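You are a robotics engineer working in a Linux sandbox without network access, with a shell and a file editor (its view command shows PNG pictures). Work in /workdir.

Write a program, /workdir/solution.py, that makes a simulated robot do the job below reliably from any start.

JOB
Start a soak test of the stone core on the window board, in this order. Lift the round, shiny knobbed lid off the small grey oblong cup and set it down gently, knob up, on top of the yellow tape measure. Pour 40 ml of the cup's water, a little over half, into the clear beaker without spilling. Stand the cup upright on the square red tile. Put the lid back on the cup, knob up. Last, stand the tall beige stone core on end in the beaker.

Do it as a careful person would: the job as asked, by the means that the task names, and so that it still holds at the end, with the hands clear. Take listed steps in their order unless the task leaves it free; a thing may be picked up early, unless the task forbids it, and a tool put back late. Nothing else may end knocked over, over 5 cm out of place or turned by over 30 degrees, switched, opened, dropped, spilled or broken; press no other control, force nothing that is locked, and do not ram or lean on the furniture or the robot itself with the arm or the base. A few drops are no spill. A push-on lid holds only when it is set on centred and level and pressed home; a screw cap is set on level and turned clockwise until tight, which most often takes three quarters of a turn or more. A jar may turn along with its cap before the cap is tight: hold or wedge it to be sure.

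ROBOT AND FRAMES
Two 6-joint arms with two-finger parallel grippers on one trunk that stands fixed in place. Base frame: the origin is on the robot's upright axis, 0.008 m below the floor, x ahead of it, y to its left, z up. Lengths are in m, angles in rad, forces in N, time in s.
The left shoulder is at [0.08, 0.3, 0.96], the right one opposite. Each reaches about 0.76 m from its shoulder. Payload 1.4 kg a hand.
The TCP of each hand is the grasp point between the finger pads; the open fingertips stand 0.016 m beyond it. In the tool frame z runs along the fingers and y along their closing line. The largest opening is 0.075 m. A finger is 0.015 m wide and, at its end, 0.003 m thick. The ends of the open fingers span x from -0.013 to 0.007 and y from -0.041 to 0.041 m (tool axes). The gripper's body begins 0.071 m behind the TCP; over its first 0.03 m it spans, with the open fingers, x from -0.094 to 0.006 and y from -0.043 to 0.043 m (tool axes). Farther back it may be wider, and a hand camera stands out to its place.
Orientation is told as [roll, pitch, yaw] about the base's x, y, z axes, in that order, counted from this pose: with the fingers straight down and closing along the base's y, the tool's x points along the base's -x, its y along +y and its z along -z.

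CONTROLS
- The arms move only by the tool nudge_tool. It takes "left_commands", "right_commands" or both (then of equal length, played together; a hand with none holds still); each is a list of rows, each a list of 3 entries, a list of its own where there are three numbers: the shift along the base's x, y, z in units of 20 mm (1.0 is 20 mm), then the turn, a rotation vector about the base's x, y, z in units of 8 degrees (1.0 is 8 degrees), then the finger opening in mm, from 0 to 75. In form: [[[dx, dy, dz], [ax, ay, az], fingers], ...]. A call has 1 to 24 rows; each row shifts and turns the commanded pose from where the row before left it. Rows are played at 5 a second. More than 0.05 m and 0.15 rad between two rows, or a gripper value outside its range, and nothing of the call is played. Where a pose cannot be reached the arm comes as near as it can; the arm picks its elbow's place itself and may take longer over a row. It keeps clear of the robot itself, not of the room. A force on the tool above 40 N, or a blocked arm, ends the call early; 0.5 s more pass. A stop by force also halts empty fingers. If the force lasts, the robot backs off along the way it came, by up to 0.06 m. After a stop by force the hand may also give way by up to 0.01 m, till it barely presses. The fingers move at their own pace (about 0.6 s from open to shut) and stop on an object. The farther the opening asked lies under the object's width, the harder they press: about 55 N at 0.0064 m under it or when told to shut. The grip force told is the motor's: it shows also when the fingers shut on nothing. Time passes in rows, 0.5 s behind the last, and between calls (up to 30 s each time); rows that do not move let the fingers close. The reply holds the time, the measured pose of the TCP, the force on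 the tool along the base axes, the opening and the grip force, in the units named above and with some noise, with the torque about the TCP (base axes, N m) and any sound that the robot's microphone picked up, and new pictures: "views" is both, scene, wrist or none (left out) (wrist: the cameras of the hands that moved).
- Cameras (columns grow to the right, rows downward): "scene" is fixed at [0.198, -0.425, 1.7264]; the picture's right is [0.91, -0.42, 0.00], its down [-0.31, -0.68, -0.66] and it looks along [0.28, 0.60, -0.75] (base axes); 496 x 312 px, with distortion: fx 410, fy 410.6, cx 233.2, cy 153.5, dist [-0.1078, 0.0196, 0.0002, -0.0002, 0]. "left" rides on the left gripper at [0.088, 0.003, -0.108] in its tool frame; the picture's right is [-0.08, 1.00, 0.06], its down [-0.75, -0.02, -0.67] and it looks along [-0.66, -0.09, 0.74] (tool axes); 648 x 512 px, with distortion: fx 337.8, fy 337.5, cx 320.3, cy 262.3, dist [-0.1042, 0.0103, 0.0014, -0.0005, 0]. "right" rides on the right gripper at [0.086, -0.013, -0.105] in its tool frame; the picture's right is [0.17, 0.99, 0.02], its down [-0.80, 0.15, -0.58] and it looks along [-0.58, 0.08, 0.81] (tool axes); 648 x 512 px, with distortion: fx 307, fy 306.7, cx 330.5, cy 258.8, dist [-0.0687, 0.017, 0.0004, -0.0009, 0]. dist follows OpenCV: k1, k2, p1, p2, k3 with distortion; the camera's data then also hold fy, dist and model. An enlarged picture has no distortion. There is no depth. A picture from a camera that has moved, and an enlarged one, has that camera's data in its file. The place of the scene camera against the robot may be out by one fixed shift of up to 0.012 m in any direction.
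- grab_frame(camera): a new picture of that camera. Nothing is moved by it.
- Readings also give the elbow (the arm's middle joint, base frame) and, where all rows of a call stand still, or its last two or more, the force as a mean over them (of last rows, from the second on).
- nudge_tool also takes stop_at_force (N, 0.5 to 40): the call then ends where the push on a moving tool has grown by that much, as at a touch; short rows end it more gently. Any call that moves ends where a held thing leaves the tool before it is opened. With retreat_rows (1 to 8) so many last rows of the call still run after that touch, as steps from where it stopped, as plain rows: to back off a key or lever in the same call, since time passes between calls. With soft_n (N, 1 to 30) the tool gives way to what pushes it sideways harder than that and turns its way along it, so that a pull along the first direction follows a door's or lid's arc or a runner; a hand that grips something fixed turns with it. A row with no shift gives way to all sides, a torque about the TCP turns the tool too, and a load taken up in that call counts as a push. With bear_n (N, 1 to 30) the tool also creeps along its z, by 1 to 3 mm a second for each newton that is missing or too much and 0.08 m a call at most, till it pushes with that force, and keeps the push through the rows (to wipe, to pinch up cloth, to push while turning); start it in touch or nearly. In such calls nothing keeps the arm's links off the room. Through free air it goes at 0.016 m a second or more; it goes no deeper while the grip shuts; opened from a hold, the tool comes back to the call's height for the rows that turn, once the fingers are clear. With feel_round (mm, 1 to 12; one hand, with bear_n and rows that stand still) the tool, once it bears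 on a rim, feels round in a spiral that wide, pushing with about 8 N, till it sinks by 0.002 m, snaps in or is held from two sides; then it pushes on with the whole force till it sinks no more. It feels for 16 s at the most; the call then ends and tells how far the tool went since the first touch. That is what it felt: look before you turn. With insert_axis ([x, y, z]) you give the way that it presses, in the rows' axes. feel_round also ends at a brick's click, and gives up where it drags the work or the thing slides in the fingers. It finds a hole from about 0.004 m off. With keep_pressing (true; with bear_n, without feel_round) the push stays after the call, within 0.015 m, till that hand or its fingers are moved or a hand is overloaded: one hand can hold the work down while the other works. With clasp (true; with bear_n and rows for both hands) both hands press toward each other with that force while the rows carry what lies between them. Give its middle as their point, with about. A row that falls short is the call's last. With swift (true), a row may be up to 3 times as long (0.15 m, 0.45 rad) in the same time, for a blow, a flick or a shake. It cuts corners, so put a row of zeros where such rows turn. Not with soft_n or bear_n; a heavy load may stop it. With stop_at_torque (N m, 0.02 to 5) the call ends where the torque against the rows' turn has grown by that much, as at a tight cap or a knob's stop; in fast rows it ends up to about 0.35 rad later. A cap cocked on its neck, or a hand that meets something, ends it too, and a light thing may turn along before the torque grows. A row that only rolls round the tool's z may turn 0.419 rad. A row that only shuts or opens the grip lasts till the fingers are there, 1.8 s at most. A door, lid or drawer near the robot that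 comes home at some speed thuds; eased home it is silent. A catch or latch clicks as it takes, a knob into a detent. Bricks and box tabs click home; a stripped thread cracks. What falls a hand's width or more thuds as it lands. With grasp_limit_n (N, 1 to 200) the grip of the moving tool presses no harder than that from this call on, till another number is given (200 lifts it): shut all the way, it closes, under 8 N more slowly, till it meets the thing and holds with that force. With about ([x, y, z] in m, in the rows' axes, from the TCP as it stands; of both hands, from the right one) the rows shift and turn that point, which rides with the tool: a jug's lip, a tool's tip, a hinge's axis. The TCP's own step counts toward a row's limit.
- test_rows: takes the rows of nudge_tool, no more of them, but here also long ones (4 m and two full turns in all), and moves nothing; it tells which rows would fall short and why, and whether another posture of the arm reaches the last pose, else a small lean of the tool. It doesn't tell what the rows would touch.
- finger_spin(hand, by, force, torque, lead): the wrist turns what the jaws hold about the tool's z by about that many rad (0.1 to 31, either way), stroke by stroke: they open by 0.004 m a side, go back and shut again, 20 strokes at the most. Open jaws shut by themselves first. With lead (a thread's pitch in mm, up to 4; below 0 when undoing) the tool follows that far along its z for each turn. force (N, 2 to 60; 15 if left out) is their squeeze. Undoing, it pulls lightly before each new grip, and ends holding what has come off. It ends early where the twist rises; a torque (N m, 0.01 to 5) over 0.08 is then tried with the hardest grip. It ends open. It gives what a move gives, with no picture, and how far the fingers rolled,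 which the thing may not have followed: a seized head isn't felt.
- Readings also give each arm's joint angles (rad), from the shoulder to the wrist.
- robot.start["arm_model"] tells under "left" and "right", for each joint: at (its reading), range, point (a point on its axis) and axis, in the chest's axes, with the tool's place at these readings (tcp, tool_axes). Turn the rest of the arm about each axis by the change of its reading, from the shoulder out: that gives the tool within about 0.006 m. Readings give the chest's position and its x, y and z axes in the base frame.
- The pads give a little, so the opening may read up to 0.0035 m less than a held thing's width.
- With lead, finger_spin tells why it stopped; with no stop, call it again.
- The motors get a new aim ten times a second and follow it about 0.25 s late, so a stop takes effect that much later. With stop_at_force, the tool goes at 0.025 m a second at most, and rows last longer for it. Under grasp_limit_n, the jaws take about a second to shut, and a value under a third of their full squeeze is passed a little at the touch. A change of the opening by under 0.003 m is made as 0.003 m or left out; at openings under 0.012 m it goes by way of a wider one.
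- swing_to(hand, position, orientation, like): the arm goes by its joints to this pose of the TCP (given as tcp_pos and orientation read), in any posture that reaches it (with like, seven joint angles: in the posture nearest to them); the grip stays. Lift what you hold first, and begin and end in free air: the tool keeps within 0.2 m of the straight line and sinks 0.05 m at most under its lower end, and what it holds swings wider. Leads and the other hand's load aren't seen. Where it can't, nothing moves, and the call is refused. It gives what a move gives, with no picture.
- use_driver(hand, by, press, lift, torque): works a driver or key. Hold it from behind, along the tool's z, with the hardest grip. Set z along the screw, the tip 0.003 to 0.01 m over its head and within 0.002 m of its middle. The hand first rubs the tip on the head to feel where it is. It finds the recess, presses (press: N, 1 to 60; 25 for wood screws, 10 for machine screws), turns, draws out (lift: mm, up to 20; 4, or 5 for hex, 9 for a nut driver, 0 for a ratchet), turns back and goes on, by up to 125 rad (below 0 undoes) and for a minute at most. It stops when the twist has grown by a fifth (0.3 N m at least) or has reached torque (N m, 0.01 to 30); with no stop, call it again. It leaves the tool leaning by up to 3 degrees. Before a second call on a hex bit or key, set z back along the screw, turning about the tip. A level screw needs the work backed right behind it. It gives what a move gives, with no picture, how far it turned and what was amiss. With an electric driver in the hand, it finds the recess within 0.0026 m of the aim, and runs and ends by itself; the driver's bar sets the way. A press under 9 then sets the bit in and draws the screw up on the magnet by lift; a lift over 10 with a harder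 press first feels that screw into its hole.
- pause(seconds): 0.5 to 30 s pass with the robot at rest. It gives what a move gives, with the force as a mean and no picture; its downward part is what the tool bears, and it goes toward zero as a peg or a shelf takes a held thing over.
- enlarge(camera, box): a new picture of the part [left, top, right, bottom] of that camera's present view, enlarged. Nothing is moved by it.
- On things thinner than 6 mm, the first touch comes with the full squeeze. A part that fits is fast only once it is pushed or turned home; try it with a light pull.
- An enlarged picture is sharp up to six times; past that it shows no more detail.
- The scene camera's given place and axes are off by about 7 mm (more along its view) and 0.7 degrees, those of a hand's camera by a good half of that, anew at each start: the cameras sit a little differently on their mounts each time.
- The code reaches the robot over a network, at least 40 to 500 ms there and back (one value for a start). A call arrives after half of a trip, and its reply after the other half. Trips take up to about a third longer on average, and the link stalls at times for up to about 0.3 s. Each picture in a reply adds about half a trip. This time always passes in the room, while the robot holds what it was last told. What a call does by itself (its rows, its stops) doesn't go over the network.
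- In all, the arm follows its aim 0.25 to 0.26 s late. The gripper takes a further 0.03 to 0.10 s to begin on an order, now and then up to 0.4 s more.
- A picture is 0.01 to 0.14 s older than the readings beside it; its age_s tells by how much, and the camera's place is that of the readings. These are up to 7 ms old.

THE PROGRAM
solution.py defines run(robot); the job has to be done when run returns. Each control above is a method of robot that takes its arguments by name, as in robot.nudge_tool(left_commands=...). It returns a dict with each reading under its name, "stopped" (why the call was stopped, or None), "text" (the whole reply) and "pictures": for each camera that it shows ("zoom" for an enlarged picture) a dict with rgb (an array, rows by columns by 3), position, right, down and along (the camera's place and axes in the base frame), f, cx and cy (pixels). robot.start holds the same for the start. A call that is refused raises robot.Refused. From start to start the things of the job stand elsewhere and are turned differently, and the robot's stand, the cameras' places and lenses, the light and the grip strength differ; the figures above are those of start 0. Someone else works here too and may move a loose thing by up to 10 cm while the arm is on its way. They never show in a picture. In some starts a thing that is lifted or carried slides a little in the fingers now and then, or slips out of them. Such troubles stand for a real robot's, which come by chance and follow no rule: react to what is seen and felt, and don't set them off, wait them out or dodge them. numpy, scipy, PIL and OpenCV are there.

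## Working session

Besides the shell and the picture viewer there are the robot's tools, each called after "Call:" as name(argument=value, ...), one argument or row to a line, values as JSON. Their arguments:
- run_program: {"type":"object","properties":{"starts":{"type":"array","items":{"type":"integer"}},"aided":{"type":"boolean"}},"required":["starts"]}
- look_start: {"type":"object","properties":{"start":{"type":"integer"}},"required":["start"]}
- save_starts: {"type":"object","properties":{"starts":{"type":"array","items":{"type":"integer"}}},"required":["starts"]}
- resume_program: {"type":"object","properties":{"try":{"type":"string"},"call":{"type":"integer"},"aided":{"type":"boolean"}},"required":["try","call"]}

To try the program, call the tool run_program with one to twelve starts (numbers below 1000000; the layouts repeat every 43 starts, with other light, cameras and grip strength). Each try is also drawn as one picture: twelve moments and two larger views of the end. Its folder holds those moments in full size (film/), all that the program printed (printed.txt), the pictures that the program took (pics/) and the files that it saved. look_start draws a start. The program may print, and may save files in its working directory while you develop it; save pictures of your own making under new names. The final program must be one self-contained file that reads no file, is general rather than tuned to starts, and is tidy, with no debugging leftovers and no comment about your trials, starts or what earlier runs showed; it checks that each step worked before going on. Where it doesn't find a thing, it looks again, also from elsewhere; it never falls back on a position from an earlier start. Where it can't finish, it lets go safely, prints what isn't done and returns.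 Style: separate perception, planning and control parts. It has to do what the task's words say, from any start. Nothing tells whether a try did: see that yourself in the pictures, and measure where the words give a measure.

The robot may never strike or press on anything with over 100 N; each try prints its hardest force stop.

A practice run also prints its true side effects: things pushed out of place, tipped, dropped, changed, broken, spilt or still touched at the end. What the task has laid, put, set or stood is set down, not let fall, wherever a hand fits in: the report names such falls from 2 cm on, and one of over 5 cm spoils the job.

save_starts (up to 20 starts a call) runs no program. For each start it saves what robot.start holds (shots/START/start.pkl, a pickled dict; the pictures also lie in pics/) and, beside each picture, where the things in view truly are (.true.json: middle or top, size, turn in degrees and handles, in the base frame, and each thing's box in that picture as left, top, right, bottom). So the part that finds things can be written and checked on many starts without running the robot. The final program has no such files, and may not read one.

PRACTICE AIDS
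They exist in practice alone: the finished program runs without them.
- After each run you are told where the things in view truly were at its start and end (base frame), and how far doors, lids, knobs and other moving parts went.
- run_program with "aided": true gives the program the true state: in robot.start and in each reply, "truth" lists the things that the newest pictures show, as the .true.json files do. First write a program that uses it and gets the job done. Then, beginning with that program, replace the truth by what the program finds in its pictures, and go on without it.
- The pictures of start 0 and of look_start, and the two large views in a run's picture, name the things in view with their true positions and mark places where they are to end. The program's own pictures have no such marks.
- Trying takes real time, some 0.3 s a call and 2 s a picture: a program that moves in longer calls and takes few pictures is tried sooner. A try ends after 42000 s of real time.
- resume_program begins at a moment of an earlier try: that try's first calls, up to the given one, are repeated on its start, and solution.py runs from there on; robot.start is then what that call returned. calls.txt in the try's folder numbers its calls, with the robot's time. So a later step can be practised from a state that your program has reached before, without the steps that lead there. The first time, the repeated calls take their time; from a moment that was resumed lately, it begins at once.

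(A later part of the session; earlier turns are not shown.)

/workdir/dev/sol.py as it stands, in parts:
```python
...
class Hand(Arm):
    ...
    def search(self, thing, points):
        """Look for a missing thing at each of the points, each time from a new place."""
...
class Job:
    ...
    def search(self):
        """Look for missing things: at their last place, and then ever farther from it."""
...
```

```bash
cd /workdir && cat tmp/r1.py tmp/v1.py; cat dev/util.py; python3 tmp/r1.py 36 297 154 163 v | cut -c1-260
```

```text
import sys; sys.path.insert(0,'/workdir/dev')
from util import *
np.set_printoptions(precision=1,suppress=True,linewidth=200)
n,s,lo,hi=map(int,sys.argv[1:5])
for i,name,k,r in calls(n,s,lo,hi):
    if name=='joints': continue
    print(i,name,{a:b for a,b in k.items() if 'commands' not in a})
    for a in k:
        if 'commands' in a and len(sys.argv)>5:
            for row in k[a]: print('    ',np.array(row[0])*20,np.array(row[1])*8,row[2])
    print('   ',' | '.join(l for l in r['text'].split('\n') if not l.startswith(('right','chest','left_el','left_jo')))[:600])
    for t in r.get('truth') or []:
        if t['name'] in ('gauging cup','plug','stone core','test beaker'): print('      ',t['name'],t['centre'],t.get('tilt'),t.get('yaw'))
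import sys; sys.path.insert(0,'/workdir/dev')
from util import *
n,s=map(int,sys.argv[1:3]); L=eval(sys.argv[3]); ims=[]
for i,name,k,r in calls(n,s):
    if i in L and r.get('pictures'):
        for p in r['pictures'].values(): im=flip(p['rgb']); cv2.putText(im,str(i),(5,25),0,.8,(255,255,0),2); ims.append(im)
sheet(ims,int(sys.argv[4]) if len(sys.argv)>4 else 3,'tmp/a.png',float(sys.argv[5]) if len(sys.argv)>5 else 1)
import json,pickle,numpy as np,cv2
def truth(i):
    T={}
    for c in ['scene','left','right']:
        for t in json.load(open(f'/workdir/shots/{i}/pics/000_{c}.true.json'))['things']: T[t['name']]=t
    return T
def start(i): return pickle.load(open(f'/workdir/shots/{i}/start.pkl','rb'))
def proj(p,X):
    X=np.asarray(X,float); d=X-p['position']
    z=d@p['along']; x=d@p['right']/z; y=d@p['down']/z
    k=p.get('dist',np.zeros(5)); r=x*x+y*y; g=1+k[0]*r+k[1]*r*r
    return np.stack([p['f']*(x*g+2*k[2]*x*y+k[3]*(r+2*x*x))+p['cx'],p.get('fy',p['f'])*(y*g+k[2]*(r+2*y*y)+2*k[3]*x*y)+p['cy']],-1)
def sheet(ims,n,path,scale=1):
    h=max(i.shape[0] for i in ims); w=max(i.shape[1] for i in ims)
    ims=[cv2.copyMakeBorder(i if i.ndim==3 else cv2.cvtColor(i,cv2.COLOR_GRAY2RGB),0,h-i.shape[0],0,w-i.shape[1],cv2.BORDER_CONSTANT) for i in ims]
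    while len(ims)%n: ims.append(np.zeros_like(ims[0]))
    o=np.vstack([np.hstack(ims[i:i+n]) for i in range(0,len(ims),n)])
    if scale!=1: o=cv2.resize(o,None,fx=scale,fy=scale,interpolation=cv2.INTER_AREA if scale<1 else cv2.INTER_CUBIC)
    cv2.imwrite(path,o[...,::-1])
def circ(c,r,z,n=48):
    a=np.linspace(0,2*np.pi,n); return np.c_[c[0]+r*np.cos(a),c[1]+r*np.sin(a),z+0*a]
def rect(c,s,yaw,z):
    a=np.radians(yaw); u=np.array([np.cos(a),np.sin(a)]); v=np.array([-u[1],u[0]])
    P=[np.r_[np.array(c[:2])+i*u*s[0]/2+j*v*s[1]/2,z] for i,j in [(1,1),(1,-1),(-1,-1),(-1,1),(1,1)]]
    return np.vstack([np.linspace(P[i],P[i+1],10) for i in range(4)])
def curves(T):
    C=[]
    for n,t in T.items():
        if n in('plug',): C.append(circ(t['centre'],.034,t['foot_top_z'][0]))
        if n in('test beaker','stone core'): C+=[circ(t['centre'],t['size'][1]/2,z) for z in t['foot_top_z']]
        if n in('gauging cup','lifted quarry tile','tape measure'): C+=[rect(t['centre'],t['size'],t['yaw'],z) for z in t['foot_top_z']]
    return C
def draw(p,C,col=(0,255,0),im=None):
    im=p['rgb'].copy() if im is None else im
    for c in C:
        d=c-p['position']
        if ((d@p['along'])<0.4*np.linalg.norm(d,axis=1)).any(): continue
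        cv2.polylines(im,[np.round(proj(p,c)*16).astype(np.int32)],False,col,1,cv2.LINE_AA,4)
    return im
def runlog(n,s="*"):
    import glob; return pickle.load(open(glob.glob(f'/workdir/runs/{n:03d}_start{s}/log.pkl')[0],'rb'))
def flip(im): return np.ascontiguousarray(im[::-1,::-1])
def posture_of(r,side,link,load=0):
    import sol
    from scipy.spatial.transform import Rotation
    T=sol.pose(r[side+'_tcp_pos'],Rotation.from_euler('xyz',r[side+'_orientation']).as_matrix()@sol.FINGERS_DOWN)
    q=link.inverse(T)[0]; P=sol.Posture(T,q,r[side+'_opening'],load)
    if 'cmd' in r and r['cmd'][0]==side: P.way=-np.tanh((q-link.inverse(sol.pose(*r['cmd'][1:]))[0])/.004)
    return P
def dots(v,X,im=None,col=(0,255,0),k=1):
    if im is None: im=cv2.resize(v.rgb,None,fx=k,fy=k,interpolation=cv2.INTER_CUBIC)
    for u in v.project(X):
        x,y=np.round((u+.5)*k-.5).astype(int)
        if 0<=x<im.shape[1] and 0<=y<im.shape[0]: im[y,x]=col
    return im
def fat(v,X,k=1,im=None,col=(0,255,0)):
    if im is None: im=cv2.resize(v.rgb,None,fx=k,fy=k,interpolation=cv2.INTER_CUBIC)
    for u in v.project(X): cv2.circle(im,tuple(np.round(((u+.5)*k-.5)*16).astype(int).tolist()),12,col,-1,cv2.LINE_AA,4)
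    return im
def mkview(d,P,E):
    import sol
    v=sol.View.__new__(sol.View); v.rgb=d['rgb']; v.lens=sol.Lens.__new__(sol.Lens); v.lens.__dict__=d['lens']; v.given=d['given']; v.errors=E; v.posture=sol.Posture(**P) if P else None; v.place(); return v
def survey(s):
    import sol,glob
    o=pickle.load(open(sorted(glob.glob(f'/workdir/runs/*_start{s}/survey.pkl'))[-1],'rb')); E=sol.ArmErrors(sol.Linkage(start(s%43),'left'))
    return [mkview(d,P,E) for d,P in o['views']],o
NAMES={'plug':'LID','gauging cup':'CUP','test beaker':'BEAKER','stone core':'CORE','lifted quarry tile':'TILE','tape measure':'TAPE'}
def true_things(s):
    import sol
    T=truth(s%43) if isinstance(s,int) else s
    return {k:(getattr(sol,k),sol.pose([*T[n]['centre'][:2],T[n]['foot_top_z'][0]],sol.about(2,np.radians(T[n]['yaw'])))) for n,k in NAMES.items() if n in T}
def board(s): return pickle.load(open(f'/workdir/tmp/board{s}.pkl','rb'))
def crop(v,P,size=300,pad=8,marks=True):
    u=v.project(P); u=u[u[:,0]>-500]; c=(u.min(0)+u.max(0))/2; h=(u.max(0)-u.min(0)).max()/2+pad; k=size/2/h
    up=v.project(P.mean(0)+[0,0,.01])-v.project(P.mean(0)); up/=np.linalg.norm(up); R=k*np.array([[-up[1],up[0]],-up]); M=np.c_[R,size/2-R@c]
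    im=cv2.warpAffine(v.rgb,M,(size,size),flags=cv2.INTER_CUBIC)
    if marks:
        for x in u@R.T+M[:,2]: cv2.circle(im,tuple(np.round(x*16).astype(int).tolist()),8,(0,255,0),-1,cv2.LINE_AA,4)
    return im
def true_scene(s):
    import sol,types
    T=truth(s%43); B=sol.Board.__new__(sol.Board); B.height=T['gauging cup']['foot_top_z'][0]
    c=np.array([t['centre'] for n,t in T.items() if n.startswith('scrap')] or [t['centre'] for n,t in T.items() if n.startswith('yello')])[0]; l=np.array(T['laser level']['centre']) if 'laser level' in T else c+[0,.82,0]; loc=np.array([.143,.105,0] if any(n.startswith('scrap') for n in T) else [.045,.159,0])
    R=sol.about(2,sol.bearing(l-c)-sol.bearing(np.array([.142,.926,0])-loc)); R=sol.about(2,np.radians(-37.8)) if s%43==39 else R; o=c-R@loc; B.frame=sol.pose([*o[:2],B.height],R); S=sol.Scene(B)
    for k,(sh,P) in true_things(s).items(): t=getattr(S,k.lower()); t.pose=P; t.missing=False
    return S
def arm(s,side):
    import sol,types
    return sol.Hand(types.SimpleNamespace(start=start(s%43)),side)
def rec(n,s):
    f=open(f'/workdir/runs/{n:03d}_start{s}/rec.pkl','rb')
    while True:
        try: yield pickle.load(f)
        except EOFError: return
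def calls(n,s,lo=0,hi=10**6):
    i=-1
    for name,k,r in rec(n,s):
        if name!='joints': i+=1
        if i>hi: return
        if i>=lo: yield i,name,k,r
class Replay:
    """feeds a run's recorded replies to a (slightly) changed program"""
    Refused=KeyError
    def __init__(s,n,st,stop=10**6): s.it=((a,b,c) for a,b,c in rec(n,st) if a!='joints'); s.start=next(s.it)[2]; s.n=0; s.stop=stop; s.truth={}
    def __getattr__(s,name):
        def call(**k):
            if s.n>=s.stop: raise StopIteration
            a,b,c=next(s.it); s.n+=1; assert a==name,(s.n,a,name)
            s.truth.update({t['name']:t for t in c.get('truth') or []})
            return c
        return call
def samples(pat='*'):
    "yields (run name, Scene as after the look, sample)"
    import glob,sol
    for f in sorted(glob.glob(f'/workdir/tmp/ups{pat}.pkl')):
        B,size,ups=pickle.load(open(f,'rb'))
        for u in ups:
            S=sol.Scene(B); S.tape.shape=sol.TAPE.scaled(size)
            for t in S.things: t.pose,t.missing=u['after'][t.name]
            yield f[16:-4],S,u
TN={'lid':'plug','cup':'gauging cup','tape measure':'tape measure','core':'stone core','beaker':'test beaker','tile':'lifted quarry tile'}
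def mixed(s):
    S=true_scene(s%100)
    if s>=10000:
        O=true_scene(s//100%100)
        for a,b in zip(S.things,O.things): a.pose=S.board.frame@np.linalg.inv(O.board.frame)@b.pose
    return S
154 nudge_tool {}
     [-0.3 -0.6  8.4] [-0.2 -0.   1.1] 0.0
     [-0.6  0.1 16.7] [-0.2 -0.1  2.2] 0.0
     [ -3.9 -18.5   5.7] [-0.1  0.7 -0.6] 0.0
     [ -5.5 -23.8   0. ] [ 0.   1.  -1.8] 0.0
     [ -6.4 -23.6   0. ] [ 0.1  1.  -1.8] 0.0
     [ -7.2 -23.4   0. ] [ 0.1  1.  -1.8] 0.0
     [ -8.1 -23.1   0. ] [ 0.2  1.  -1.8] 0.0
     [ -8.9 -22.8   0. ] [ 0.2  1.  -1.8] 0.0
     [ -9.7 -22.4   0. ] [ 0.2  1.  -1.8] 0.0
     [-10.6 -22.1   0. ] [ 0.3  1.  -1.8] 0.0
     [-11.4 -21.7   0. ] [ 0.3  1.  -1.8] 0.0
     [-12.2 -21.2   0. ] [ 0.3  1.  -1.8] 0.0
     [-13.  -20.8   0. ] [ 0.4  0.9 -1.8] 0.0
     [-13.8 -20.2   0. ] [ 0.4  0.9 -1.8] 0.0
     [-14.5 -19.7   0. ] [ 0.5  0.9 -1.8] 0.0
     [-15.3 -19.1   0. ] [ 0.5  0.9 -1.9] 0.0
     [-16.  -18.6  -0.3] [ 0.5  0.9 -1.9] 0.0
     [ -0.4  -1.  -27.4] [-0.   0.3  2.4] 0.0
     [ -0.2  -0.1 -20.3] [-0.1  0.1  2.2] 0.0
     [  0.6  -0.6 -21.2] [0.4 0.7 1.3] 0.0
     [-0.1 -0.  -4.7] [0.  0.1 0.4] 0.0
    time_s: 274.6 | left_tcp_pos: [0.5879, -0.0644, 1.0079] | left_orientation: [0.143, -1.143, -0.599] | left_wrist_force: [-1.6, 1.7, 0.3] | left_moment: [0.05, 0.06, -0.07] | left_opening: 0.0588 | left_grasp_force: 37.3 | left joints allow a turn about the
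       plug [0.63, 0.074, 0.926] 0 -157.0
       gauging cup [0.601, -0.063, 0.975] 19 154.0
       test beaker [0.742, -0.02, 0.902] 0 120.0
       stone core [0.574, -0.258, 0.929] 0 142.0
155 grab_frame {'camera': 'left'}
    taken
       plug [0.63, 0.074, 0.926] 0 -157.0
       gauging cup [0.601, -0.063, 0.975] 19 154.0
       test beaker [0.742, -0.02, 0.902] 0 120.0
       stone core [0.574, -0.258, 0.929] 0 142.0
156 nudge_tool {}
     [ 0.7  0.7 16.6] [-0.2 -0.4  0.1] 0.0
     [ 0.7  0.7 13.7] [0.2 0.2 0. ] 0.0
     [12.  11.1 15.9] [-0.5 -0.9  2.1] 0.0
     [22.4 12.8  3. ] [-1.9 -3.   3.7] 0.0
     [20.3 14.7  0.2] [-1.3 -2.4  3.6] 0.0
     [19.7 15.5  0.1] [-1.2 -2.4  3.6] 0.0
     [19.  16.2  0.1] [-1.1 -2.4  3.5] 0.0
     [  4.6   5.8 -21.3] [0.2 0.1 1.1] 0.0
     [ -0.4  -0.6 -12.7] [-0.  0. -0.] 0.0
     [-0.1 -0.2 -4.2] [ 0.  0. -0.] 0.0
    time_s: 278.0 | left_tcp_pos: [0.6872, 0.0103, 1.0232] | left_orientation: [0.106, -1.375, -0.255] | left_wrist_force: [0.2, -0.5, 1.4] | left_moment: [0.09, 0.07, -0.04] | left_opening: 0.0588 | left_grasp_force: 37.4 | left joints allow a turn about the 
       plug [0.63, 0.074, 0.926] 0 -157.0
       gauging cup [0.707, 0.01, 0.994] 6 171.0
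       test beaker [0.742, -0.02, 0.902] 0 120.0
       stone core [0.574, -0.258, 0.929] 0 142.0
157 nudge_tool {}
     [1.3 0.2 6.1] [ 1.9  0.  -1.8] 0.0
     [1.3 2.8 2.2] [ 3.2  0.4 -2.1] 0.0
     [2.2 3.8 2.8] [ 4.8  0.4 -3.1] 0.0
     [2.5 3.4 2.4] [ 4.9  0.1 -3.1] 0.0
     [2.6 2.9 2. ] [ 4.9 -0.1 -3.1] 0.0
     [2.7 2.4 1.6] [ 4.8 -0.4 -3.1] 0.0
     [2.7 2.  1.1] [ 4.8 -0.7 -3.1] 0.0
     [2.7 1.5 0.7] [ 4.8 -0.9 -3.1] 0.0
     [2.7 1.  0.2] [ 4.7 -1.2 -3.1] 0.0
     [ 2.6  0.5 -1.8] [ 4.6 -1.4 -3.1] 0.0
     [ 2.8 -0.1 -8.8] [ 4.6 -1.5 -3.1] 0.0
     [ 1.7 -0.1  1.3] [ 4.3 -2.3 -3.1] 0.0
     [ 1.  -0.2  3.8] [ 3.4 -2.3 -2.5] 0.0
     [ 0.8 -0.4 -1.3] [ 2.1 -1.2 -1.5] 0.0
     [ 0.3 -0.2 -0.4] [ 0.7 -0.4 -0.5] 0.0
    time_s: 281.9 | left_tcp_pos: [0.7196, 0.0283, 1.0167] | left_orientation: [1.141, -0.443, -1.895] | left_wrist_force: [14.9, -7.2, 0.9] | left_moment: [-0.01, 0.12, 0.07] | left_opening: 0.0588 | left_grasp_force: 37.4 | left joints allow a turn about the
       plug [0.63, 0.074, 0.926] 0 -157.0
       gauging cup [0.741, 0.036, 0.989] 61 143.0
       test beaker [0.742, -0.02, 0.902] 0 120.0
       stone core [0.574, -0.258, 0.929] 0 142.0
158 grab_frame {'camera': 'left'}
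    taken
       plug [0.63, 0.074, 0.926] 0 -157.0
       gauging cup [0.741, 0.036, 0.989] 61 143.0
       test beaker [0.742, -0.02, 0.902] 0 120.0
       stone core [0.574, -0.258, 0.929] 0 142.0
159 nudge_tool {}
     [-2.2  2.4  6.8] [-3.3 -2.3 -4.9] 0.0
    time_s: 283.4 | left_tcp_pos: [0.7178, 0.0306, 1.0168] | left_orientation: [1.183, -0.484, -1.997] | left_wrist_force: [12.1, -6.3, 0.8] | left_moment: [0.01, 0.12, 0.06] | left_opening: 0.0588 | left_grasp_force: 37.6 | left joints allow a turn about the 
       plug [0.63, 0.074, 0.926] 0 -157.0
       gauging cup [0.74, 0.036, 0.989] 58 138.0
       test beaker [0.742, -0.02, 0.902] 0 120.0
       stone core [0.574, -0.258, 0.929] 0 142.0
160 nudge_tool {}
     [-0.6 -0.   5.7] [-0.9 -0.7  0.1] 0.0
    time_s: 284.3 | left_tcp_pos: [0.7165, 0.0308, 1.0236] | left_orientation: [1.207, -0.49, -2.011] | left_wrist_force: [10.8, -5.7, 0.7] | left_moment: [0.06, 0.11, -0.01] | left_opening: 0.0588 | left_grasp_force: 37.0 | left joints allow a turn about the 
       plug [0.63, 0.074, 0.926] 0 -157.0
       gauging cup [0.739, 0.036, 0.997] 58 138.0
       test beaker [0.742, -0.02, 0.902] 0 120.0
       stone core [0.574, -0.258, 0.929] 0 142.0
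161 nudge_tool {}
     [ 1.  -0.2 -4.4] [ 1.3 -0.4 -0.7] 0.0
     [ 0.7 -0.3 -4.5] [ 0.9 -0.1 -0.5] 0.0
     [ 0.6 -0.2 -4.3] [ 0.9 -0.1 -0.5] 0.0
     [ 0.3 -0.1 -1.2] [ 0.8 -0.3 -0.5] 0.0
     [ 0.2 -0.1 -0.9] [ 0.8 -0.3 -0.5] 0.0
     [ 0.1 -0.1 -1.3] [ 0.8 -0.3 -0.5] 0.0
     [ 0.2 -0.2 -0.9] [ 0.7 -0.4 -0.5] 0.0
     [ 0.3 -0.2 -0.4] [ 0.7 -0.5 -0.5] 0.0
     [ 0.4 -0.3 -0.1] [ 0.7 -0.5 -0.5] 0.0
     [ 0.5 -0.3  0.1] [ 0.7 -0.6 -0.5] 0.0
     [ 0.3 -0.2 -0.4] [ 0.7 -0.5 -0.5] 0.0
     [ 0.2 -0.2 -0.5] [ 0.7 -0.5 -0.5] 0.0
     [0. 0. 0.] [0. 0. 0.] 0.0
     [0. 0. 0.] [0. 0. 0.] 0.0
     [0. 0. 0.] [0. 0. 0.] 0.0
     [0. 0. 0.] [0. 0. 0.] 0.0
     [0. 0. 0.] [0. 0. 0.] 0.0
     [0. 0. 0.] [0. 0. 0.] 0.0
     [0. 0. 0.] [0. 0. 0.] 0.0
     [0. 0. 0.] [0. 0. 0.] 0.0
     [-1.3 -1.8  9.1] [-2.3  1.   1.8] 0.0
     [-3.1 -3.2  4. ] [-1.9  1.2  1. ] 0.0
     [-0.7  0.6  2.2] [-2.   1.   1.4] 0.0
     [-0.4  0.4  0.9] [-2.   1.1  1.4] 0.0
    time_s: 289.9 | left_tcp_pos: [0.7165, 0.0269, 1.0256] | left_orientation: [1.211, -0.464, -2.031] | left_wrist_force: [3.1, -0.7, -1.6] | left_moment: [0.05, 0.04, -0.04] | left_opening: 0.0588 | left_grasp_force: 37.2 | left joints allow a turn about the
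       plug [0.63, 0.074, 0.926] 0 -157.0
       gauging cup [0.741, 0.035, 0.999] 60 137.0
       test beaker [0.742, -0.02, 0.902] 0 120.0
       stone core [0.574, -0.258, 0.929] 0 142.0
162 nudge_tool {}
     [  0.8  -1.  -12.7] [1.1 1.8 1.6] 0.0
     [ 0.2 -1.2 -1.1] [1.2 1.2 2.7] 0.0
     [-0.7 -0.3  0.5] [-1.3  1.9  3.1] 0.0
     [-1.9  0.7  2.4] [-4.1  2.2  3. ] 0.0
     [-2.1  0.4  3. ] [-4.3  1.9  3. ] 0.0
     [-2.8  0.3  8.4] [-4.5  1.3  2.9] 0.0
     [-2.7 -0.3  2.5] [-4.6  1.2  2.9] 0.0
     [-2.6 -0.8  0.1] [-4.6  1.2  2.9] 0.0
     [-2.7 -1.2 -0.6] [-4.6  1.   2.9] 0.0
     [-2.8 -1.7 -1. ] [-4.7  0.7  2.9] 0.0
     [-2.8 -2.1 -1.4] [-4.7  0.5  2.9] 0.0
     [-2.7 -2.5 -1.7] [-4.7  0.2  2.9] 0.0
     [-2.5 -3.  -2.2] [-4.7 -0.   3. ] 0.0
     [-2.3 -3.5 -2.6] [-4.7 -0.3  3. ] 0.0
     [-1.8 -3.2 -2.5] [-3.9 -0.4  2.5] 0.0
     [-1.  -2.  -1.5] [-2.4 -0.3  1.5] 0.0
     [-0.4 -0.6 -0.5] [-0.8 -0.1  0.5] 0.0
    time_s: 294.0 | left_tcp_pos: [0.689, 0.0086, 1.0154] | left_orientation: [0.14, -1.368, -0.288] | left_wrist_force: [3.0, -0.9, -1.9] | left_moment: [0.04, -0.02, -0.02] | left_opening: 0.0588 | left_grasp_force: 37.3 | left joints allow a turn about the 
       plug [0.63, 0.074, 0.926] 0 -157.0
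       gauging cup [0.71, 0.011, 0.985] 6 171.0
       test beaker [0.737, -0.057, 0.902] 0 119.0
       stone core [0.574, -0.258, 0.929] 0 142.0
163 nudge_tool {}
     [ 4.3 14.2 -3.2] [0.5 1.1 0.2] 0.0
     [ 3.5 15.2 -0.2] [0.5 0.8 0.3] 0.0
     [ 4.5 22.9 -0.4] [0.6 1.3 0.5] 0.0
     [ 3.7 22.9 -0.4] [0.4 1.3 0.5] 0.0
     [ 2.9 23.  -0.4] [0.3 1.3 0.5] 0.0
     [ 2.1 23.1 -0.4] [0.3 1.4 0.5] 0.0
     [ 1.3 23.1 -0.4] [0.2 1.4 0.5] 0.0
     [ 0.4 23.2 -0.4] [0.2 1.4 0.5] 0.0
     [ 0.5 23.   3. ] [0.  1.  0.5] 0.0
     [-0.  23.   4.2] [0.  0.9 0.5] 0.0
     [ -0.1   1.5 -26.8] [0.1 0.7 0. ] 0.0
     [  0.2  -0.2 -17.5] [ 0.1  0.5 -0. ] 0.0
     [-0.1 -0.1 -3.9] [ 0.  0. -0.] 0.0
    time_s: 297.5 | left_tcp_pos: [0.7075, 0.2184, 0.9796] | left_orientation: [0.075, -1.148, -0.148] | left_wrist_force: [-7.9, 0.2, -2.1] | left_moment: [0.06, -0.12, 0.05] | left_opening: 0.0588 | left_grasp_force: 37.1 | left joints allow a turn about the
       plug [0.63, 0.074, 0.926] 0 -157.0
       gauging cup [0.719, 0.219, 0.949] 22 175.0
       test beaker [0.737, -0.057, 0.902] 0 119.0
       stone core [0.574, -0.258, 0.929] 0 142.0
```

```bash
cd /workdir && python3 tmp/v1.py 36 297 '[191,193,196,205]' 2 1
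```

```text
(no output)
```

View /workdir/tmp/a.png

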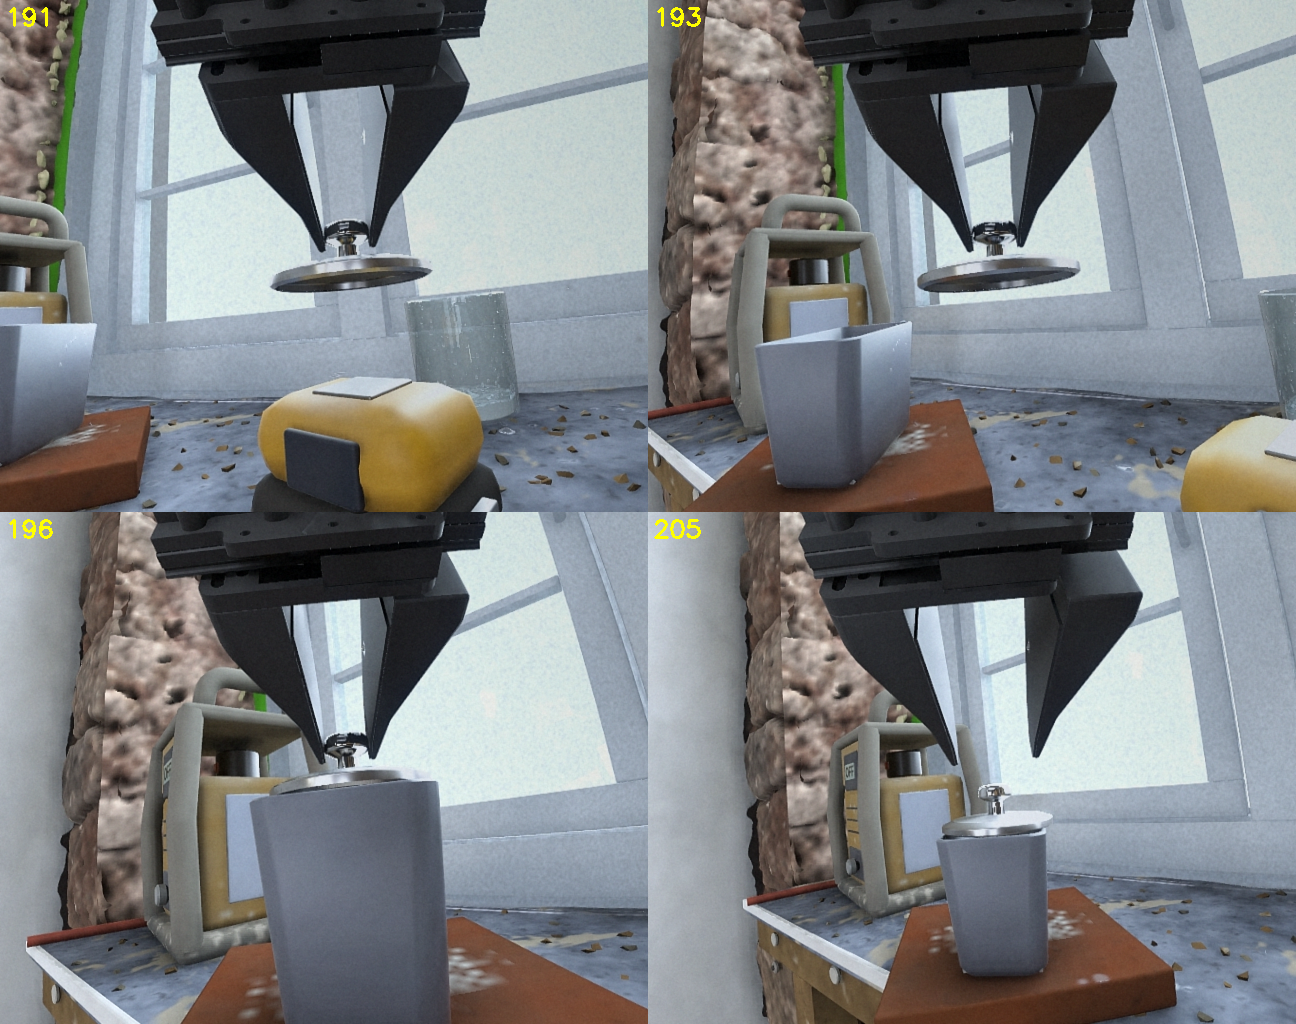

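```bash
cd /workdir
cat > tmp/s1.py <<'E'
import re,glob,sys,numpy as np,os
tot={}
for f in sorted(glob.glob('runs/0[2-9]*_start*/trace.txt')):
    if os.path.getsize(f)>3e5 or int(f[5:8])<int(sys.argv[1]): continue
    L=open(f).read().split('\n'); offs=[]; H=[]; last=''; pitch=''
    for l in L:
        if '== move' in l: pitch=re.search(r'pitch (\d+)',l)[1]
        if ' look ' in l: last=l
        if 'vs truth' in l:
            for m in re.finditer(r'(\w+) \[\s*(-?\d+)\s+(-?\d+)\s+(-?\d+)\]( tilt ([\d.]+)/(\d+))?',l):
                v=np.array([int(m[k]) for k in (2,3,4)])
                if m[5]: H.append((l.split(']')[0],m[1],v,float(m[6])-int(m[7]),pitch,last))
                else: offs.append(v)
    if not offs: continue
    o=np.median(offs,0)
    for n,name,v,dt,p,last in H:
        tot[name]=tot.get(name,0)+1
        if np.linalg.norm(v-o)>6.5 or abs(dt)>4.5: print(f[5:-10],n,name,'p'+p,v-o,'%.1f'%dt,' '.join(re.findall(r'H:\w+ \d+/\d+ \[.*?\]\[.*?\]',last)))
print(tot)
E
python3 tmp/s1.py 23 | cut -c1-220; sed -n '/^class Fit/,$p' src/30_views.py
```

```text
024_start115 [162 270s core p80 [ 5. -5.  0.] 0.0 H:core 57/97 [-0.2  0.4 -0.1][0.  0.1 0.2]
024_start118 [128 196s core p70 [-7.  1. -1.] 0.1 H:core 60/96 [ 0.7 -1.2 -1.5][ 0.2  0.5 -0.2]
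024_start118 [133 206s core p70 [-1.  7. -1.] 0.4 H:core 60/97 [-0.2 -0.2  0.4][-0.5 -0.2 -0.3]
027_start182 [55 80s cup p50 [6. 5. 2.] 2.1 H:cup 95/65 [-7.2  0.7  3.7][-0.8 -2.   0. ]
027_start182 [57 83s cup p50 [6. 4. 2.] 2.2 H:cup 94/61 [0.9 0.  0.2][-0.3  1.   0.1] H:cup 90/65 [1.5 0.3 0.1][-0.7  1.5 -0.4]
028_start194 [112 151s core p80 [-8.5 -1.   1. ] 0.2 H:core 64/97 [-0.5 -0.5 -0.7][ 0.1  0.4 -0.2]
029_start204 [58 88s cup p40 [ 8.  0. -5.] 5.3 H:cup 97/65 [-0.3  0.2 -0.2][ 0.3  2.2 -0.4] H:cup 100/84 [12.8 -1.6 -6.5][ 0.4  7.2 -0.1]
029_start204 [60 91s cup p40 [ 6.  1. -4.] 3.0 H:cup 100/74 [ 0.9  1.1 -3.4][-0.5 -2.3  0.4]
029_start204 [62 94s cup p40 [ 8.  1. -4.] 2.7 H:cup 100/89 [-0.6 -0.1 -1.7][ 0.6 -1.8  0. ]
036_start297 [102 180s cup p80 [-2.  1. -2.] -4.9 H:cup 98/91 [-0.  -0.1 -0.1][ 0.1 -0.   0. ]
036_start297 [155 275s cup p80 [-3.  1.  1.] -5.6 H:cup 91/76 [-8.1  3.  -1.3][ 0.1 -2.4  2. ]
036_start297 [196 344s lid p70 [23.  1.  6.] 6.6 H:lid 97/46 [-3.5 -0.   2.3][-1.  -6.  -0.5] H:lid 98/59 [-14.2   0.4  20.9][ 0.6 -8.3  0.4]
036_start329 [30 55s lid p60 [ 3. -2. -1.] 6.0 H:lid 97/56 [-1.5  0.1  0.8][-0.2  0.4  0.4] H:lid 95/82 [-1.4  0.5  2.4][-1.6  5.9  0.2]
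036_start329 [32 58s lid p60 [ 3. -2. -1.] 6.0 H:lid 96/77 [ 0.8 -0.  -1.3][-0.1 -0.2  0.1]
036_start329 [37 65s lid p60 [ 3.  1. -1.] -6.3 H:lid 98/59 [ 2.4 -0.4 -3.8][0.5 0.7 0. ]
{'lid': 594, 'cup': 552, 'core': 435}
class Fit:
    """A fitted pose, with three measures from 0 to 1.

    shown: the share of the outline in view. score: how clear and near the edges are along it.
    support: the share of it that has an edge, in the direction where that is least.
    """
    pose: np.ndarray
    shown: float = 0.0
    score: float = 0.0
    support: float = 0.0

    @property
    def merit(self):
        return self.score * self.support

    @classmethod
    def judged(cls, frame, shown, weights, normals):
        borne = normals[weights > 0.15]
        shares = np.linalg.solve(normals.T @ normals + 0.5 * np.eye(2), borne.T @ borne)
        support = np.linalg.eigvals(shares).real.min()
        return cls(frame, shown, np.minimum(weights, 1).mean(), support)


def doubled(normals):
    """Directions as vectors of twice their angle, which are the same for both ways."""
    x, y = normals[..., 0], normals[..., 1]
    return np.stack([x * x - y * y, 2 * x * y], -1)


def grain(tones, blur):
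    """The doubled direction across the edge at each pixel; nearly 1 long where it is clear."""
    tones = cv2.GaussianBlur(tones, (0, 0), blur)
    x, y = (cv2.Scharr(tones, -1, 1 - k, k, scale=blur / 32) for k in (0, 1))
    xx, yy, xy = (cv2.transform(a * b, np.ones((1, 3))) for a, b in ((x, x), (y, y), (x, y)))
    strength = xx + yy + 0.02**2
    return cv2.GaussianBlur(cv2.merge([(xx - yy) / strength, 2 * xy / strength]), (0, 0), blur)


class OutlineFitter:
    """Moves a frame until its outline lies on the edges in some views.

    outline(eye) gives points and tangents in the frame. Each row of freedoms is a step that the
    frame may take, as long as it is likely to be. Screens hide parts of it; None hides nothing.
    """

    def __init__(self, outline, views, freedoms, screens=()):
        self.outline, self.views, self.freedoms, self.screens = outline, views, freedoms, screens

    def fit(self, frame):
        """The best pose as far from the given one as the freedoms let it be."""
        return max(self.refine(frame), self.refine(self._search(frame)), key=lambda fit: fit.score)

    def _sightings(self, frame):
        for view in self.views:
            points, tangents, shades = self.outline(apply(inv(frame), view.eye))
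            points, tangents = apply(frame, points), tangents @ frame[:3, :3].T
            seen = (view.lens.frames(view.project(points)) if self.screens is None
                    else view.sees(points, self.screens))
            if seen.sum() >= 10:
                yield view, (points[seen], tangents[seen], shades[seen]), seen.mean()

    def _search(self, frame):
        """Try many poses, widely at first and then around the best."""
        random, best = np.random.default_rng(0), np.zeros(len(self.freedoms))
        reach = norm(self.freedoms[:, :3], axis=1).max()
        for spread in (1.0, 0.3):
            tries = best + spread * random.standard_normal((400, len(best)))
            moves = nudged(frame, tries @ self.freedoms) @ inv(frame)
            scores = -0.2 * (tries**2).sum(1)
            for view, (points, tangents, _), _ in self._sightings(frame):
                points, tangents = points[::2], tangents[::2]
                blur = max(0.8, spread * reach * view.scale(frame[:3, 3]) / 7)
                pixels = np.clip(view.project(apply(moves, points)), 0, view.lens.size - 1)
                (left, top), (right, bottom) = np.int32([pixels.min((0, 1)), pixels.max((0, 1))])
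                found = sample(grain(view.tones[top:bottom + 2, left:right + 2], blur),
                               pixels - [left, top])
                scores += (found * doubled(view.normals(points, tangents))).sum((1, 2))
            best = tries[scores.argmax()]
        return nudged(frame, best @ self.freedoms)

    def refine(self, frame):
        """Draw each point of the outline to the edges next to it, by least squares."""
        fit, taken = Fit(frame), np.zeros(len(self.freedoms))
        for widths in ((2.5, 2.5, 2, 2, 1.5), (1.5, 1.2, 1, 1, 1)):
            sightings = list(self._sightings(frame))
            if not sightings:
                return fit
            probes = [EdgeProbe(view, outline, 6) for view, outline, _ in sightings]
            slopes = [probe.slopes(frame[:3, 3], self.freedoms) for probe in probes]
            step = np.zeros(len(taken))
            for width in widths:
                matrix, vector, found = np.eye(len(taken)), -taken, []
                for probe, slope in zip(probes, slopes):
                    offsets, weights = probe.nearest(slope @ step, width)
                    found.append(weights)
                    weights = weights / (weights + 0.3)
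                    matrix = matrix + slope.T @ (slope * weights[:, None])
                    vector = vector + slope.T @ (offsets * weights)
                step = np.linalg.solve(matrix, vector)
            frame, taken = nudged(frame, step @ self.freedoms), taken + step
            fit = Fit.judged(frame, max(shown for _, _, shown in sightings), np.concatenate(found),
                             np.vstack([probe.normals for probe in probes]))
        return fit
```

```bash
cd /workdir && for f in runs/0[23]*_start*/trace.txt; do if [ $(stat -c %s $f) -lt 300000 ]; then grep -H "TRUE MOVE test beaker" $f | cut -c1-150; fi; done; grep -E "!!|==" runs/036_start254/trace.txt | cut -c1-170;  grep -E "!!|==" runs/036_start340/trace.txt | cut -c1-170
```

```text
runs/020_start22/trace.txt:[130 199s] !! TRUE MOVE test beaker [0.512, 0.192, 0.911] [0.517, 0.191, 0.914] 5
runs/020_start22/trace.txt:[133 201s] !! TRUE MOVE test beaker [0.517, 0.191, 0.914] [0.513, 0.192, 0.911] 0
runs/021_start66/trace.txt:[143 206s] !! TRUE MOVE test beaker [0.539, 0.23, 0.907] [0.533, 0.25, 0.907] 0
runs/023_start89/trace.txt:[66 111s] !! TRUE MOVE test beaker [0.42, 0.247, 0.92] [0.425, 0.181, 0.92] 0
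runs/023_start94/trace.txt:[103 153s] !! TRUE MOVE test beaker [0.518, 0.232, 0.913] [0.52, 0.257, 0.913] 0
runs/029_start218/trace.txt:[52 81s] !! TRUE MOVE test beaker [0.42, 0.247, 0.92] [0.414, 0.266, 0.92] 0
runs/036_start297/trace.txt:[162 294s] !! TRUE MOVE test beaker [0.742, -0.02, 0.902] [0.737, -0.057, 0.902] 0
[21 47s] == move right lid to tape measure pitch 60 cost 5.7
[30 62s] == move right lid to tape measure pitch 60 cost 5.9
[55 99s] == move right cup to spot pitch 50 cost 18.0
[74 128s] == move left cup to tile pitch 80 cost 14.4
[77 133s] == water 71.3
[82 145s] !! TROUBLE in take the cup isn't where it was
[87 156s] == move left cup to tile pitch 80 cost 14.7
[91 164s] !! TROUBLE in take the cup isn't where it was
[96 175s] == move left cup to tile pitch 80 cost 14.7
[100 182s] !! TROUBLE in take the cup isn't where it was
[103 189s] == move left cup to spot pitch 50 cost 17.9
[121 217s] == move left cup to tile pitch 80 cost 14.4
[125 223s] !! TROUBLE in take the cup isn't where it was
[130 232s] == move left cup to tile pitch 80 cost 19.3
[165 293s] == water 33.2
[165 293s] == move left lid to cup pitch 70 cost 6.0
[187 328s] == move right core to beaker pitch 90 cost 5.1
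[21 42s] == move right lid to tape measure pitch 60 cost 5.7
[30 54s] == move left lid to tape measure pitch 70 cost 5.8
[56 88s] == move right cup to spot pitch 50 cost 18.9
[75 120s] == move left cup to tile pitch 80 cost 14.3
[78 124s] == water 72.9
[103 168s] !! TROUBLE in inspect the tile isn't where it was
[103 168s] !! TROUBLE in put the tile isn't where it was
[121 192s] == water 31.0
[121 192s] == move left lid to cup pitch 70 cost 5.8
[142 220s] == move right core to beaker pitch 90 cost 5.7
```

```bash
cd /workdir && awk -F'[][ ]' '$2>=78 && $2<=135' runs/036_start254/trace.txt | grep -v " mv " | cut -c1-200; echo; awk -F'[][ ]' '$2>=98 && $2<=110' runs/036_start340/trace.txt | cut -c1-200
```

```text
[78 137s] >> left take cup cpu 28
[80 142s]      align False [0. 0. 0.] [0. 0. 0.]
[80 142s]    look +lid 71/63 [ 7.8  1.  -0.5] +cup 83/91 [ 2.4 -1.3 -0.9] +tape 83/84 [26.5  2.   1. ] +core 68/98 [ 3.6 -2.8  0.3] +beak 44/84 [ 1.1 -0.9 -1. ] +tile 69/45 [14.1  6.7 -2.7]
[80 142s]      vs truth lid [-4 -8  5] cup [-6 -8  4] tape [ -4 -11   7] core [-8 -8  5] beak [-6 -9  3] tile [-4 -9  2]
[82 145s]      align False [0. 0. 0.] [0. 0. 0.]
[82 145s]    look +lid 61/73 [ 3.6  1.7 -0.2] ?cup 100/33 [ 1.4 -0.  -0.8] .tape 86/33 [2.1 3.8 0. ] +core 38/97 [ 1.6 -1.7 -0. ] ?beak 100/6 [ 3.7 -0.2  0. ] ?tile 59/10 [20.3  2.8 -0.1]
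[82 145s]      vs truth lid [-4 -7  5] core [-7 -7  5]
[82 145s] !! TROUBLE in take the cup isn't where it was
[82 145s] >> left back_off cpu 29
[85 151s]    look +lid 98/88 [-2.7  0.3 -0.4] +cup 100/85 [ 0.1  1.1 -0.3] +tape 48/66 [-2.9  4.4 -0.5] +core 56/87 [-0.8 -0.4  0. ] +beak 59/65 [ 1.   0.5 -0.1] ?tile 38/92 [-0.8  1.3 -0.2]
[85 151s]      vs truth lid [-4 -7  5] cup [-6 -7  5] tape [-5 -7  5] core [-8 -8  5] beak [-5 -8  4]
[87 156s]    look +lid 100/86 [-2.3  0.3 -0.4] +tape 30/77 [-1.8  0.3 -0.4] +beak 84/82 [-0.2 -0.2 -0.4] +tile 98/89 [-0.6  1.1 -0.3]
[87 156s]      vs truth lid [-6 -7  5] tape [-5 -7  5] beak [-5 -9  4] tile [-5 -8  4]
[87 156s] == move left cup to tile pitch 80 cost 14.7
[87 156s] >> left take cup cpu 33
[89 161s]      align False [0. 0. 0.] [0. 0. 0.]
[89 161s]    look +lid 75/66 [ 6.4  0.6 -0.3] +cup 85/92 [ 1.3 -1.4 -0.6] +tape 82/85 [10.4 -0.6  1.4] +core 66/94 [ 1.7 -2.6  0.3] +beak 43/79 [-0.9 -1.2 -0.7] +tile 74/58 [12.2  4.7 -2.3]
[89 161s]      vs truth lid [-5 -8  5] cup [-6 -8  5] tape [ -4 -11   7] core [-9 -8  5] beak [ -5 -10   4] tile [-4 -9  2]
[91 164s]      align False [0. 0. 0.] [0. 0. 0.]
[91 164s]    look +lid 61/67 [ 2.4  1.8 -0.2] ?cup 100/28 [ 0.5  0.6 -0.5] .tape 87/36 [ 4.6  1.6 -0.4] +core 36/97 [ 1.1 -0.4 -0. ] ?beak 100/5 [0.4 0.4 0.1] ?tile 60/10 [20.   5.  -0.1]
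[91 164s]      vs truth lid [-5 -7  5] core [-8 -8  5]
[91 164s] !! TROUBLE in take the cup isn't where it was
[91 164s] >> left back_off cpu 33
[94 170s]    look +lid 97/87 [-1.4  0.5 -0.4] +cup 100/86 [-0.   1.3 -0.3] +tape 48/55 [-3.3  3.7 -0.4] +core 57/98 [-0.4  0.3 -0. ] +beak 61/70 [ 0.1  1.5 -0. ] ?tile 38/94 [-0.5  2.1 -0.2]
[94 170s]      vs truth lid [-5 -7  5] cup [-6 -7  5] tape [-5 -7  5] core [-8 -8  5] beak [-5 -8  4]
[96 175s]    look +lid 100/83 [-1.7  0.5 -0.2] .tape 28/86 [-1.5  0.5 -0.4] +beak 85/83 [-0.2 -0.2 -0.4] +tile 96/91 [-1.1  2.  -0. ]
[96 175s]      vs truth lid [-6 -7  5] beak [-5 -8  4] tile [-5 -7  4]
[96 175s] == move left cup to tile pitch 80 cost 14.7
[96 175s] >> left take cup cpu 37
[98 179s]      align False [0. 0. 0.] [0. 0. 0.]
[98 179s]    look +lid 74/64 [ 8.2  1.1 -0.4] +cup 86/94 [ 1.3 -1.  -0.8] +tape 67/68 [1.8 0.5 1. ] +core 67/96 [ 2.3 -2.4  0.2] +beak 42/78 [-0.6 -0.5 -0.9] +tile 68/59 [13.3  7.8 -2.6]
[98 179s]      vs truth lid [-6 -8  5] cup [-6 -7  4] tape [-5 -7  7] core [-8 -8  5] beak [-5 -9  3] tile [-5 -8  2]
[100 182s]      align False [0. 0. 0.] [0. 0. 0.]
[100 182s]    look +lid 63/65 [ 2.   0.7 -0.6] ?cup 100/24 [ 0.4 -0.1 -0.7] +tape 86/39 [ 4.   2.6 -0. ] +core 38/97 [ 1.  -1.3  0.1] ?beak 100/7 [ 1.6  0.1 -0. ] .tile 32/12 [ 8.4 10.8 -0.3]
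[100 182s]      vs truth lid [-5 -8  4] tape [-5 -6  6] core [-8 -8  5]
[100 182s] !! TROUBLE in take the cup isn't where it was
[100 182s] >> left back_off cpu 37
[103 189s]    look +lid 100/88 [-0.8  1.1 -0.5] +cup 100/85 [ 0.2  0.7 -0.3] +tape 48/65 [-1.8 -0.5 -0.2] +core 58/93 [ 0.  -0.1 -0. ] +beak 59/67 [-0.1  0.7 -0.1] +tile 38/94 [ 1.   0.3 -0.4]
[103 189s]      vs truth lid [-5 -7  5] cup [-6 -7  5] tape [-6 -7  5] core [-8 -8  5] beak [-5 -8  4] tile [-5 -8  4]
[103 189s] == move left cup to spot pitch 50 cost 17.9
[103 189s] >> left take cup cpu 40
[105 194s]    look +lid 100/64 [-0.6 -0.3 -0.4] +cup 96/91 [-0.2  0.  -0.3] +tape 47/91 [ 0.5 -0.3 -0.1] +core 52/94 [ 0.7 -1.1 -0. ] +beak 71/63 [ 1.6  0.3 -0.6] +tile 59/83 [ 1.1  0.7 -0. ]
[105 194s]      vs truth lid [-5 -7  5] cup [-6 -7  5] tape [-6 -7  5] core [-8 -8  5] beak [-5 -8  4] tile [-5 -8  4]
[107 197s]    look +lid 100/67 [ 5.4  2.7 -0.1] +cup 100/89 [-0.8  0.8 -0.2] +tape 48/84 [ 4.5  2.4 -0.1] .core 21/90 [-0.7  0.8  0. ] .tile 24/35 [1.  1.5 0. ]
[107 197s]      vs truth lid [-5 -7  5] cup [-7 -6  5] tape [-5 -7  5]
[112 203s]    look H:cup 100/87 [-0.3  0.  -0.7][-0.2 -0.9 -0.3] +lid 100/64 [ 2.1  0.8 -0.2] +tape 54/84 [ 2.1  1.1 -0.5] .tile 29/46 [2.6 3.1 0.3]
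[112 203s]      vs truth lid [-5 -7  5] tape [-4 -6  5] cup [-7 -6  5] tilt 0.2/0
[112 203s] >> left put cpu 41
[115 207s]    look H:cup 100/87 [-0.2 -0.3 -0.7][ 0.1 -0.7 -0.2] +beak 50/87 [-1.2 -0.1 -0. ]
[115 207s]      vs truth beak [-5 -8  4] cup [-7 -6  5] tilt 0.1/0
[116 210s] >> left let_go cpu 41
[119 214s] >> left inspect cup cpu 41
[121 217s]      align True [-0.1  0.7 -0.8] [0.1 0.1 0.1]
[121 217s]    look +lid 31/68 [-1.3  0.3 -0. ] +cup 100/89 [-0.5  0.7 -0. ] +core 75/96 [ 0.6 -0.9 -0.4] +beak 100/71 [-0.3  0.3 -0. ]
[121 217s]      vs truth lid [-5 -7  5] cup [-7 -8  5] core [-8 -8  5] beak [-5 -8  4]
[121 217s] == move left cup to tile pitch 80 cost 14.4
[121 217s] >> left take cup cpu 43
[123 220s]      align False [0. 0. 0.] [0. 0. 0.]
[123 220s]    look +cup 82/98 [ 1.3 -1.1 -1. ] .core 25/97 [ 3.4 -2.8 -0.6] +beak 100/79 [ 2.2 -0.7 -1.5]
[123 220s]      vs truth cup [-6 -8  4] beak [-5 -8  3]
[125 223s]      align False [0. 0. 0.] [0. 0. 0.]
[125 223s]    look ?cup 100/25 [-1.3 -1.8  0.2] ?core 100/7 [-17.7  -6.5  -0.1] +beak 53/51 [ 4.1 -0.7  0. ]
[125 223s]      vs truth beak [-5 -9  4]
[125 223s] !! TROUBLE in take the cup isn't where it was
[125 223s] >> left back_off cpu 43
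[128 228s]    look +lid 100/76 [ 0.3  0.1 -0.6] +cup 100/90 [ 1.9 -1.9 -0.6] +tape 48/63 [-3.2 -0.6 -0.1] +beak 90/72 [ 0.6  0.3 -0.2]
[128 228s]      vs truth lid [-5 -7  4] cup [-5 -9  4] tape [-5 -7  5] beak [-5 -8  4]
[130 232s]    look +cup 57/98 [-3.3  3.5 -0.7] +core 84/91 [-0.5  1.1 -0.3] +core 84/95 [ 0.7  1.4 -0.3] +core 84/92 [  6.3 -10.   -0.2] +core 85/90 [-10.9  12.8  -0.4] +core 84/91 [ 18.  -27.5  -0.1]
[130 232s]      vs truth cup [-8 -6  4] core [-9 -7  5] beak [-6 -7  4]
[130 232s] == move left cup to tile pitch 80 cost 19.3
[130 232s] >> left take cup cpu 47
[132 236s]      align False [0. 0. 0.] [0. 0. 0.]
[132 236s]    look +cup 86/89 [ 2.3 -2.3 -0.3] .core 22/84 [ 2.5 -2.   0.1] +beak 99/81 [ 2.7 -1.5 -0.2]
[132 236s]      vs truth cup [-7 -6  5] beak [-6 -8  4]
[134 239s]      align False [0. 0. 0.] [0. 0. 0.]
[134 239s]    look +cup 100/52 [ 0.2 -2.6  0. ] .core 21/0 [ 1.2 -0.6 -0.1] +beak 55/51 [ 1.3 -0.1 -0.1]
[134 239s]      vs truth cup [-9 -7  5] beak [-6 -8  4]

[98 153s]    mv l 1 at [ 702   23 1026] err [ 0.4  2.1 -5.3] [0.4 0.2 0.2] open 59.1
[99 154s]    mv l 1 at [ 702   23 1026] err [-0.1  0.7 -1.2] [ 0.1  0.2 -0.2] open 59.1
[100 159s]    mv l 24 at [ 705   22 1020] err [ 1.5 -2.7 12.9] [-0.6 -1.7 -0.1] open 59.1
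[101 163s]    mv l 16 at [ 678    4 1023] err [ 2.2 -1.6  4.9] [-0.3 -1.   0.1] open 59.1
[101 163s] >> left put cpu 26
[101 163s] >> left inspect tile cpu 26
[102 168s]    mv l 18 at [740 253 984] err [ 0.7 -1.3 12.2] [-0.2 -1.7 -0.1] open 59.1
[103 168s]      align False [0. 0. 0.] [0. 0. 0.]
[103 168s]    look H:cup 96/94 [ 0.1 -0.  -0.1][0.4 0.2 0.2] .tile 49/83 [-9.1 -0.4 -1.4]
[103 168s]      vs truth cup [-6 -7  2] tilt 2.4/3
[103 168s] !! TROUBLE in inspect the tile isn't where it was
[103 168s] !! TROUBLE in put the tile isn't where it was
[103 168s] >> left back_off cpu 26
[104 170s]    mv l 7 at [ 740  253 1034] err [ 1.8 -1.   3.1] [-0.  -0.9  0. ] open 59.1
[105 172s]    mv l 8 at [682 154 988] err [3.5 0.2 5.1] [-0.2 -1.  -0. ] open 59.1
[106 172s]    look H:cup 96/99 [ 0.  -0.  -0.1][0.7 0.2 0.4] +lid 46/83 [ 0.9 -2.   0.3] +beak 65/72 [ 3.7 -3.7  0.4] +tile 80/94 [-0.1 -0.6  0.1]
[106 172s]      vs truth lid [-7 -7  5] beak [-7 -7  5] tile [-7 -7  5] cup [-7 -7  5] tilt 14.1/14
[106 172s] >> left put cpu 27
[106 172s] >> left inspect tile cpu 27
[107 174s]    mv l 5 at [677 178 998] err [ 1.7 -2.   5. ] [-0.2 -1.   0.2] open 59.1
[108 174s]    look H:cup 97/93 [ 0.1  0.4 -0.2][0.1 0.4 0.2] .lid 20/87 [-0.6  0.5  0.1] .beak 25/84 [-1.1  0.   0. ] +tile 100/94 [-0.2 -0.1  0.1]
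[108 174s]      vs truth tile [-7 -7  5] cup [-6 -7  5] tilt 14.1/14
[109 177s]    mv l 7 at [741 252 970] err [ 1.1 -0.4 11.4] [ 0.  -1.6  0.1] open 59.1
[110 178s]    mv l 4 at [741 252 952] err [ 1.7 -0.8 12.2] [-0.  -1.8 -0.2] open 59.1
```

```bash
cd /workdir && python3 tmp/v1.py 36 254 '[80,82,125,134]' 2 0.8
```

```text
(no output)
```

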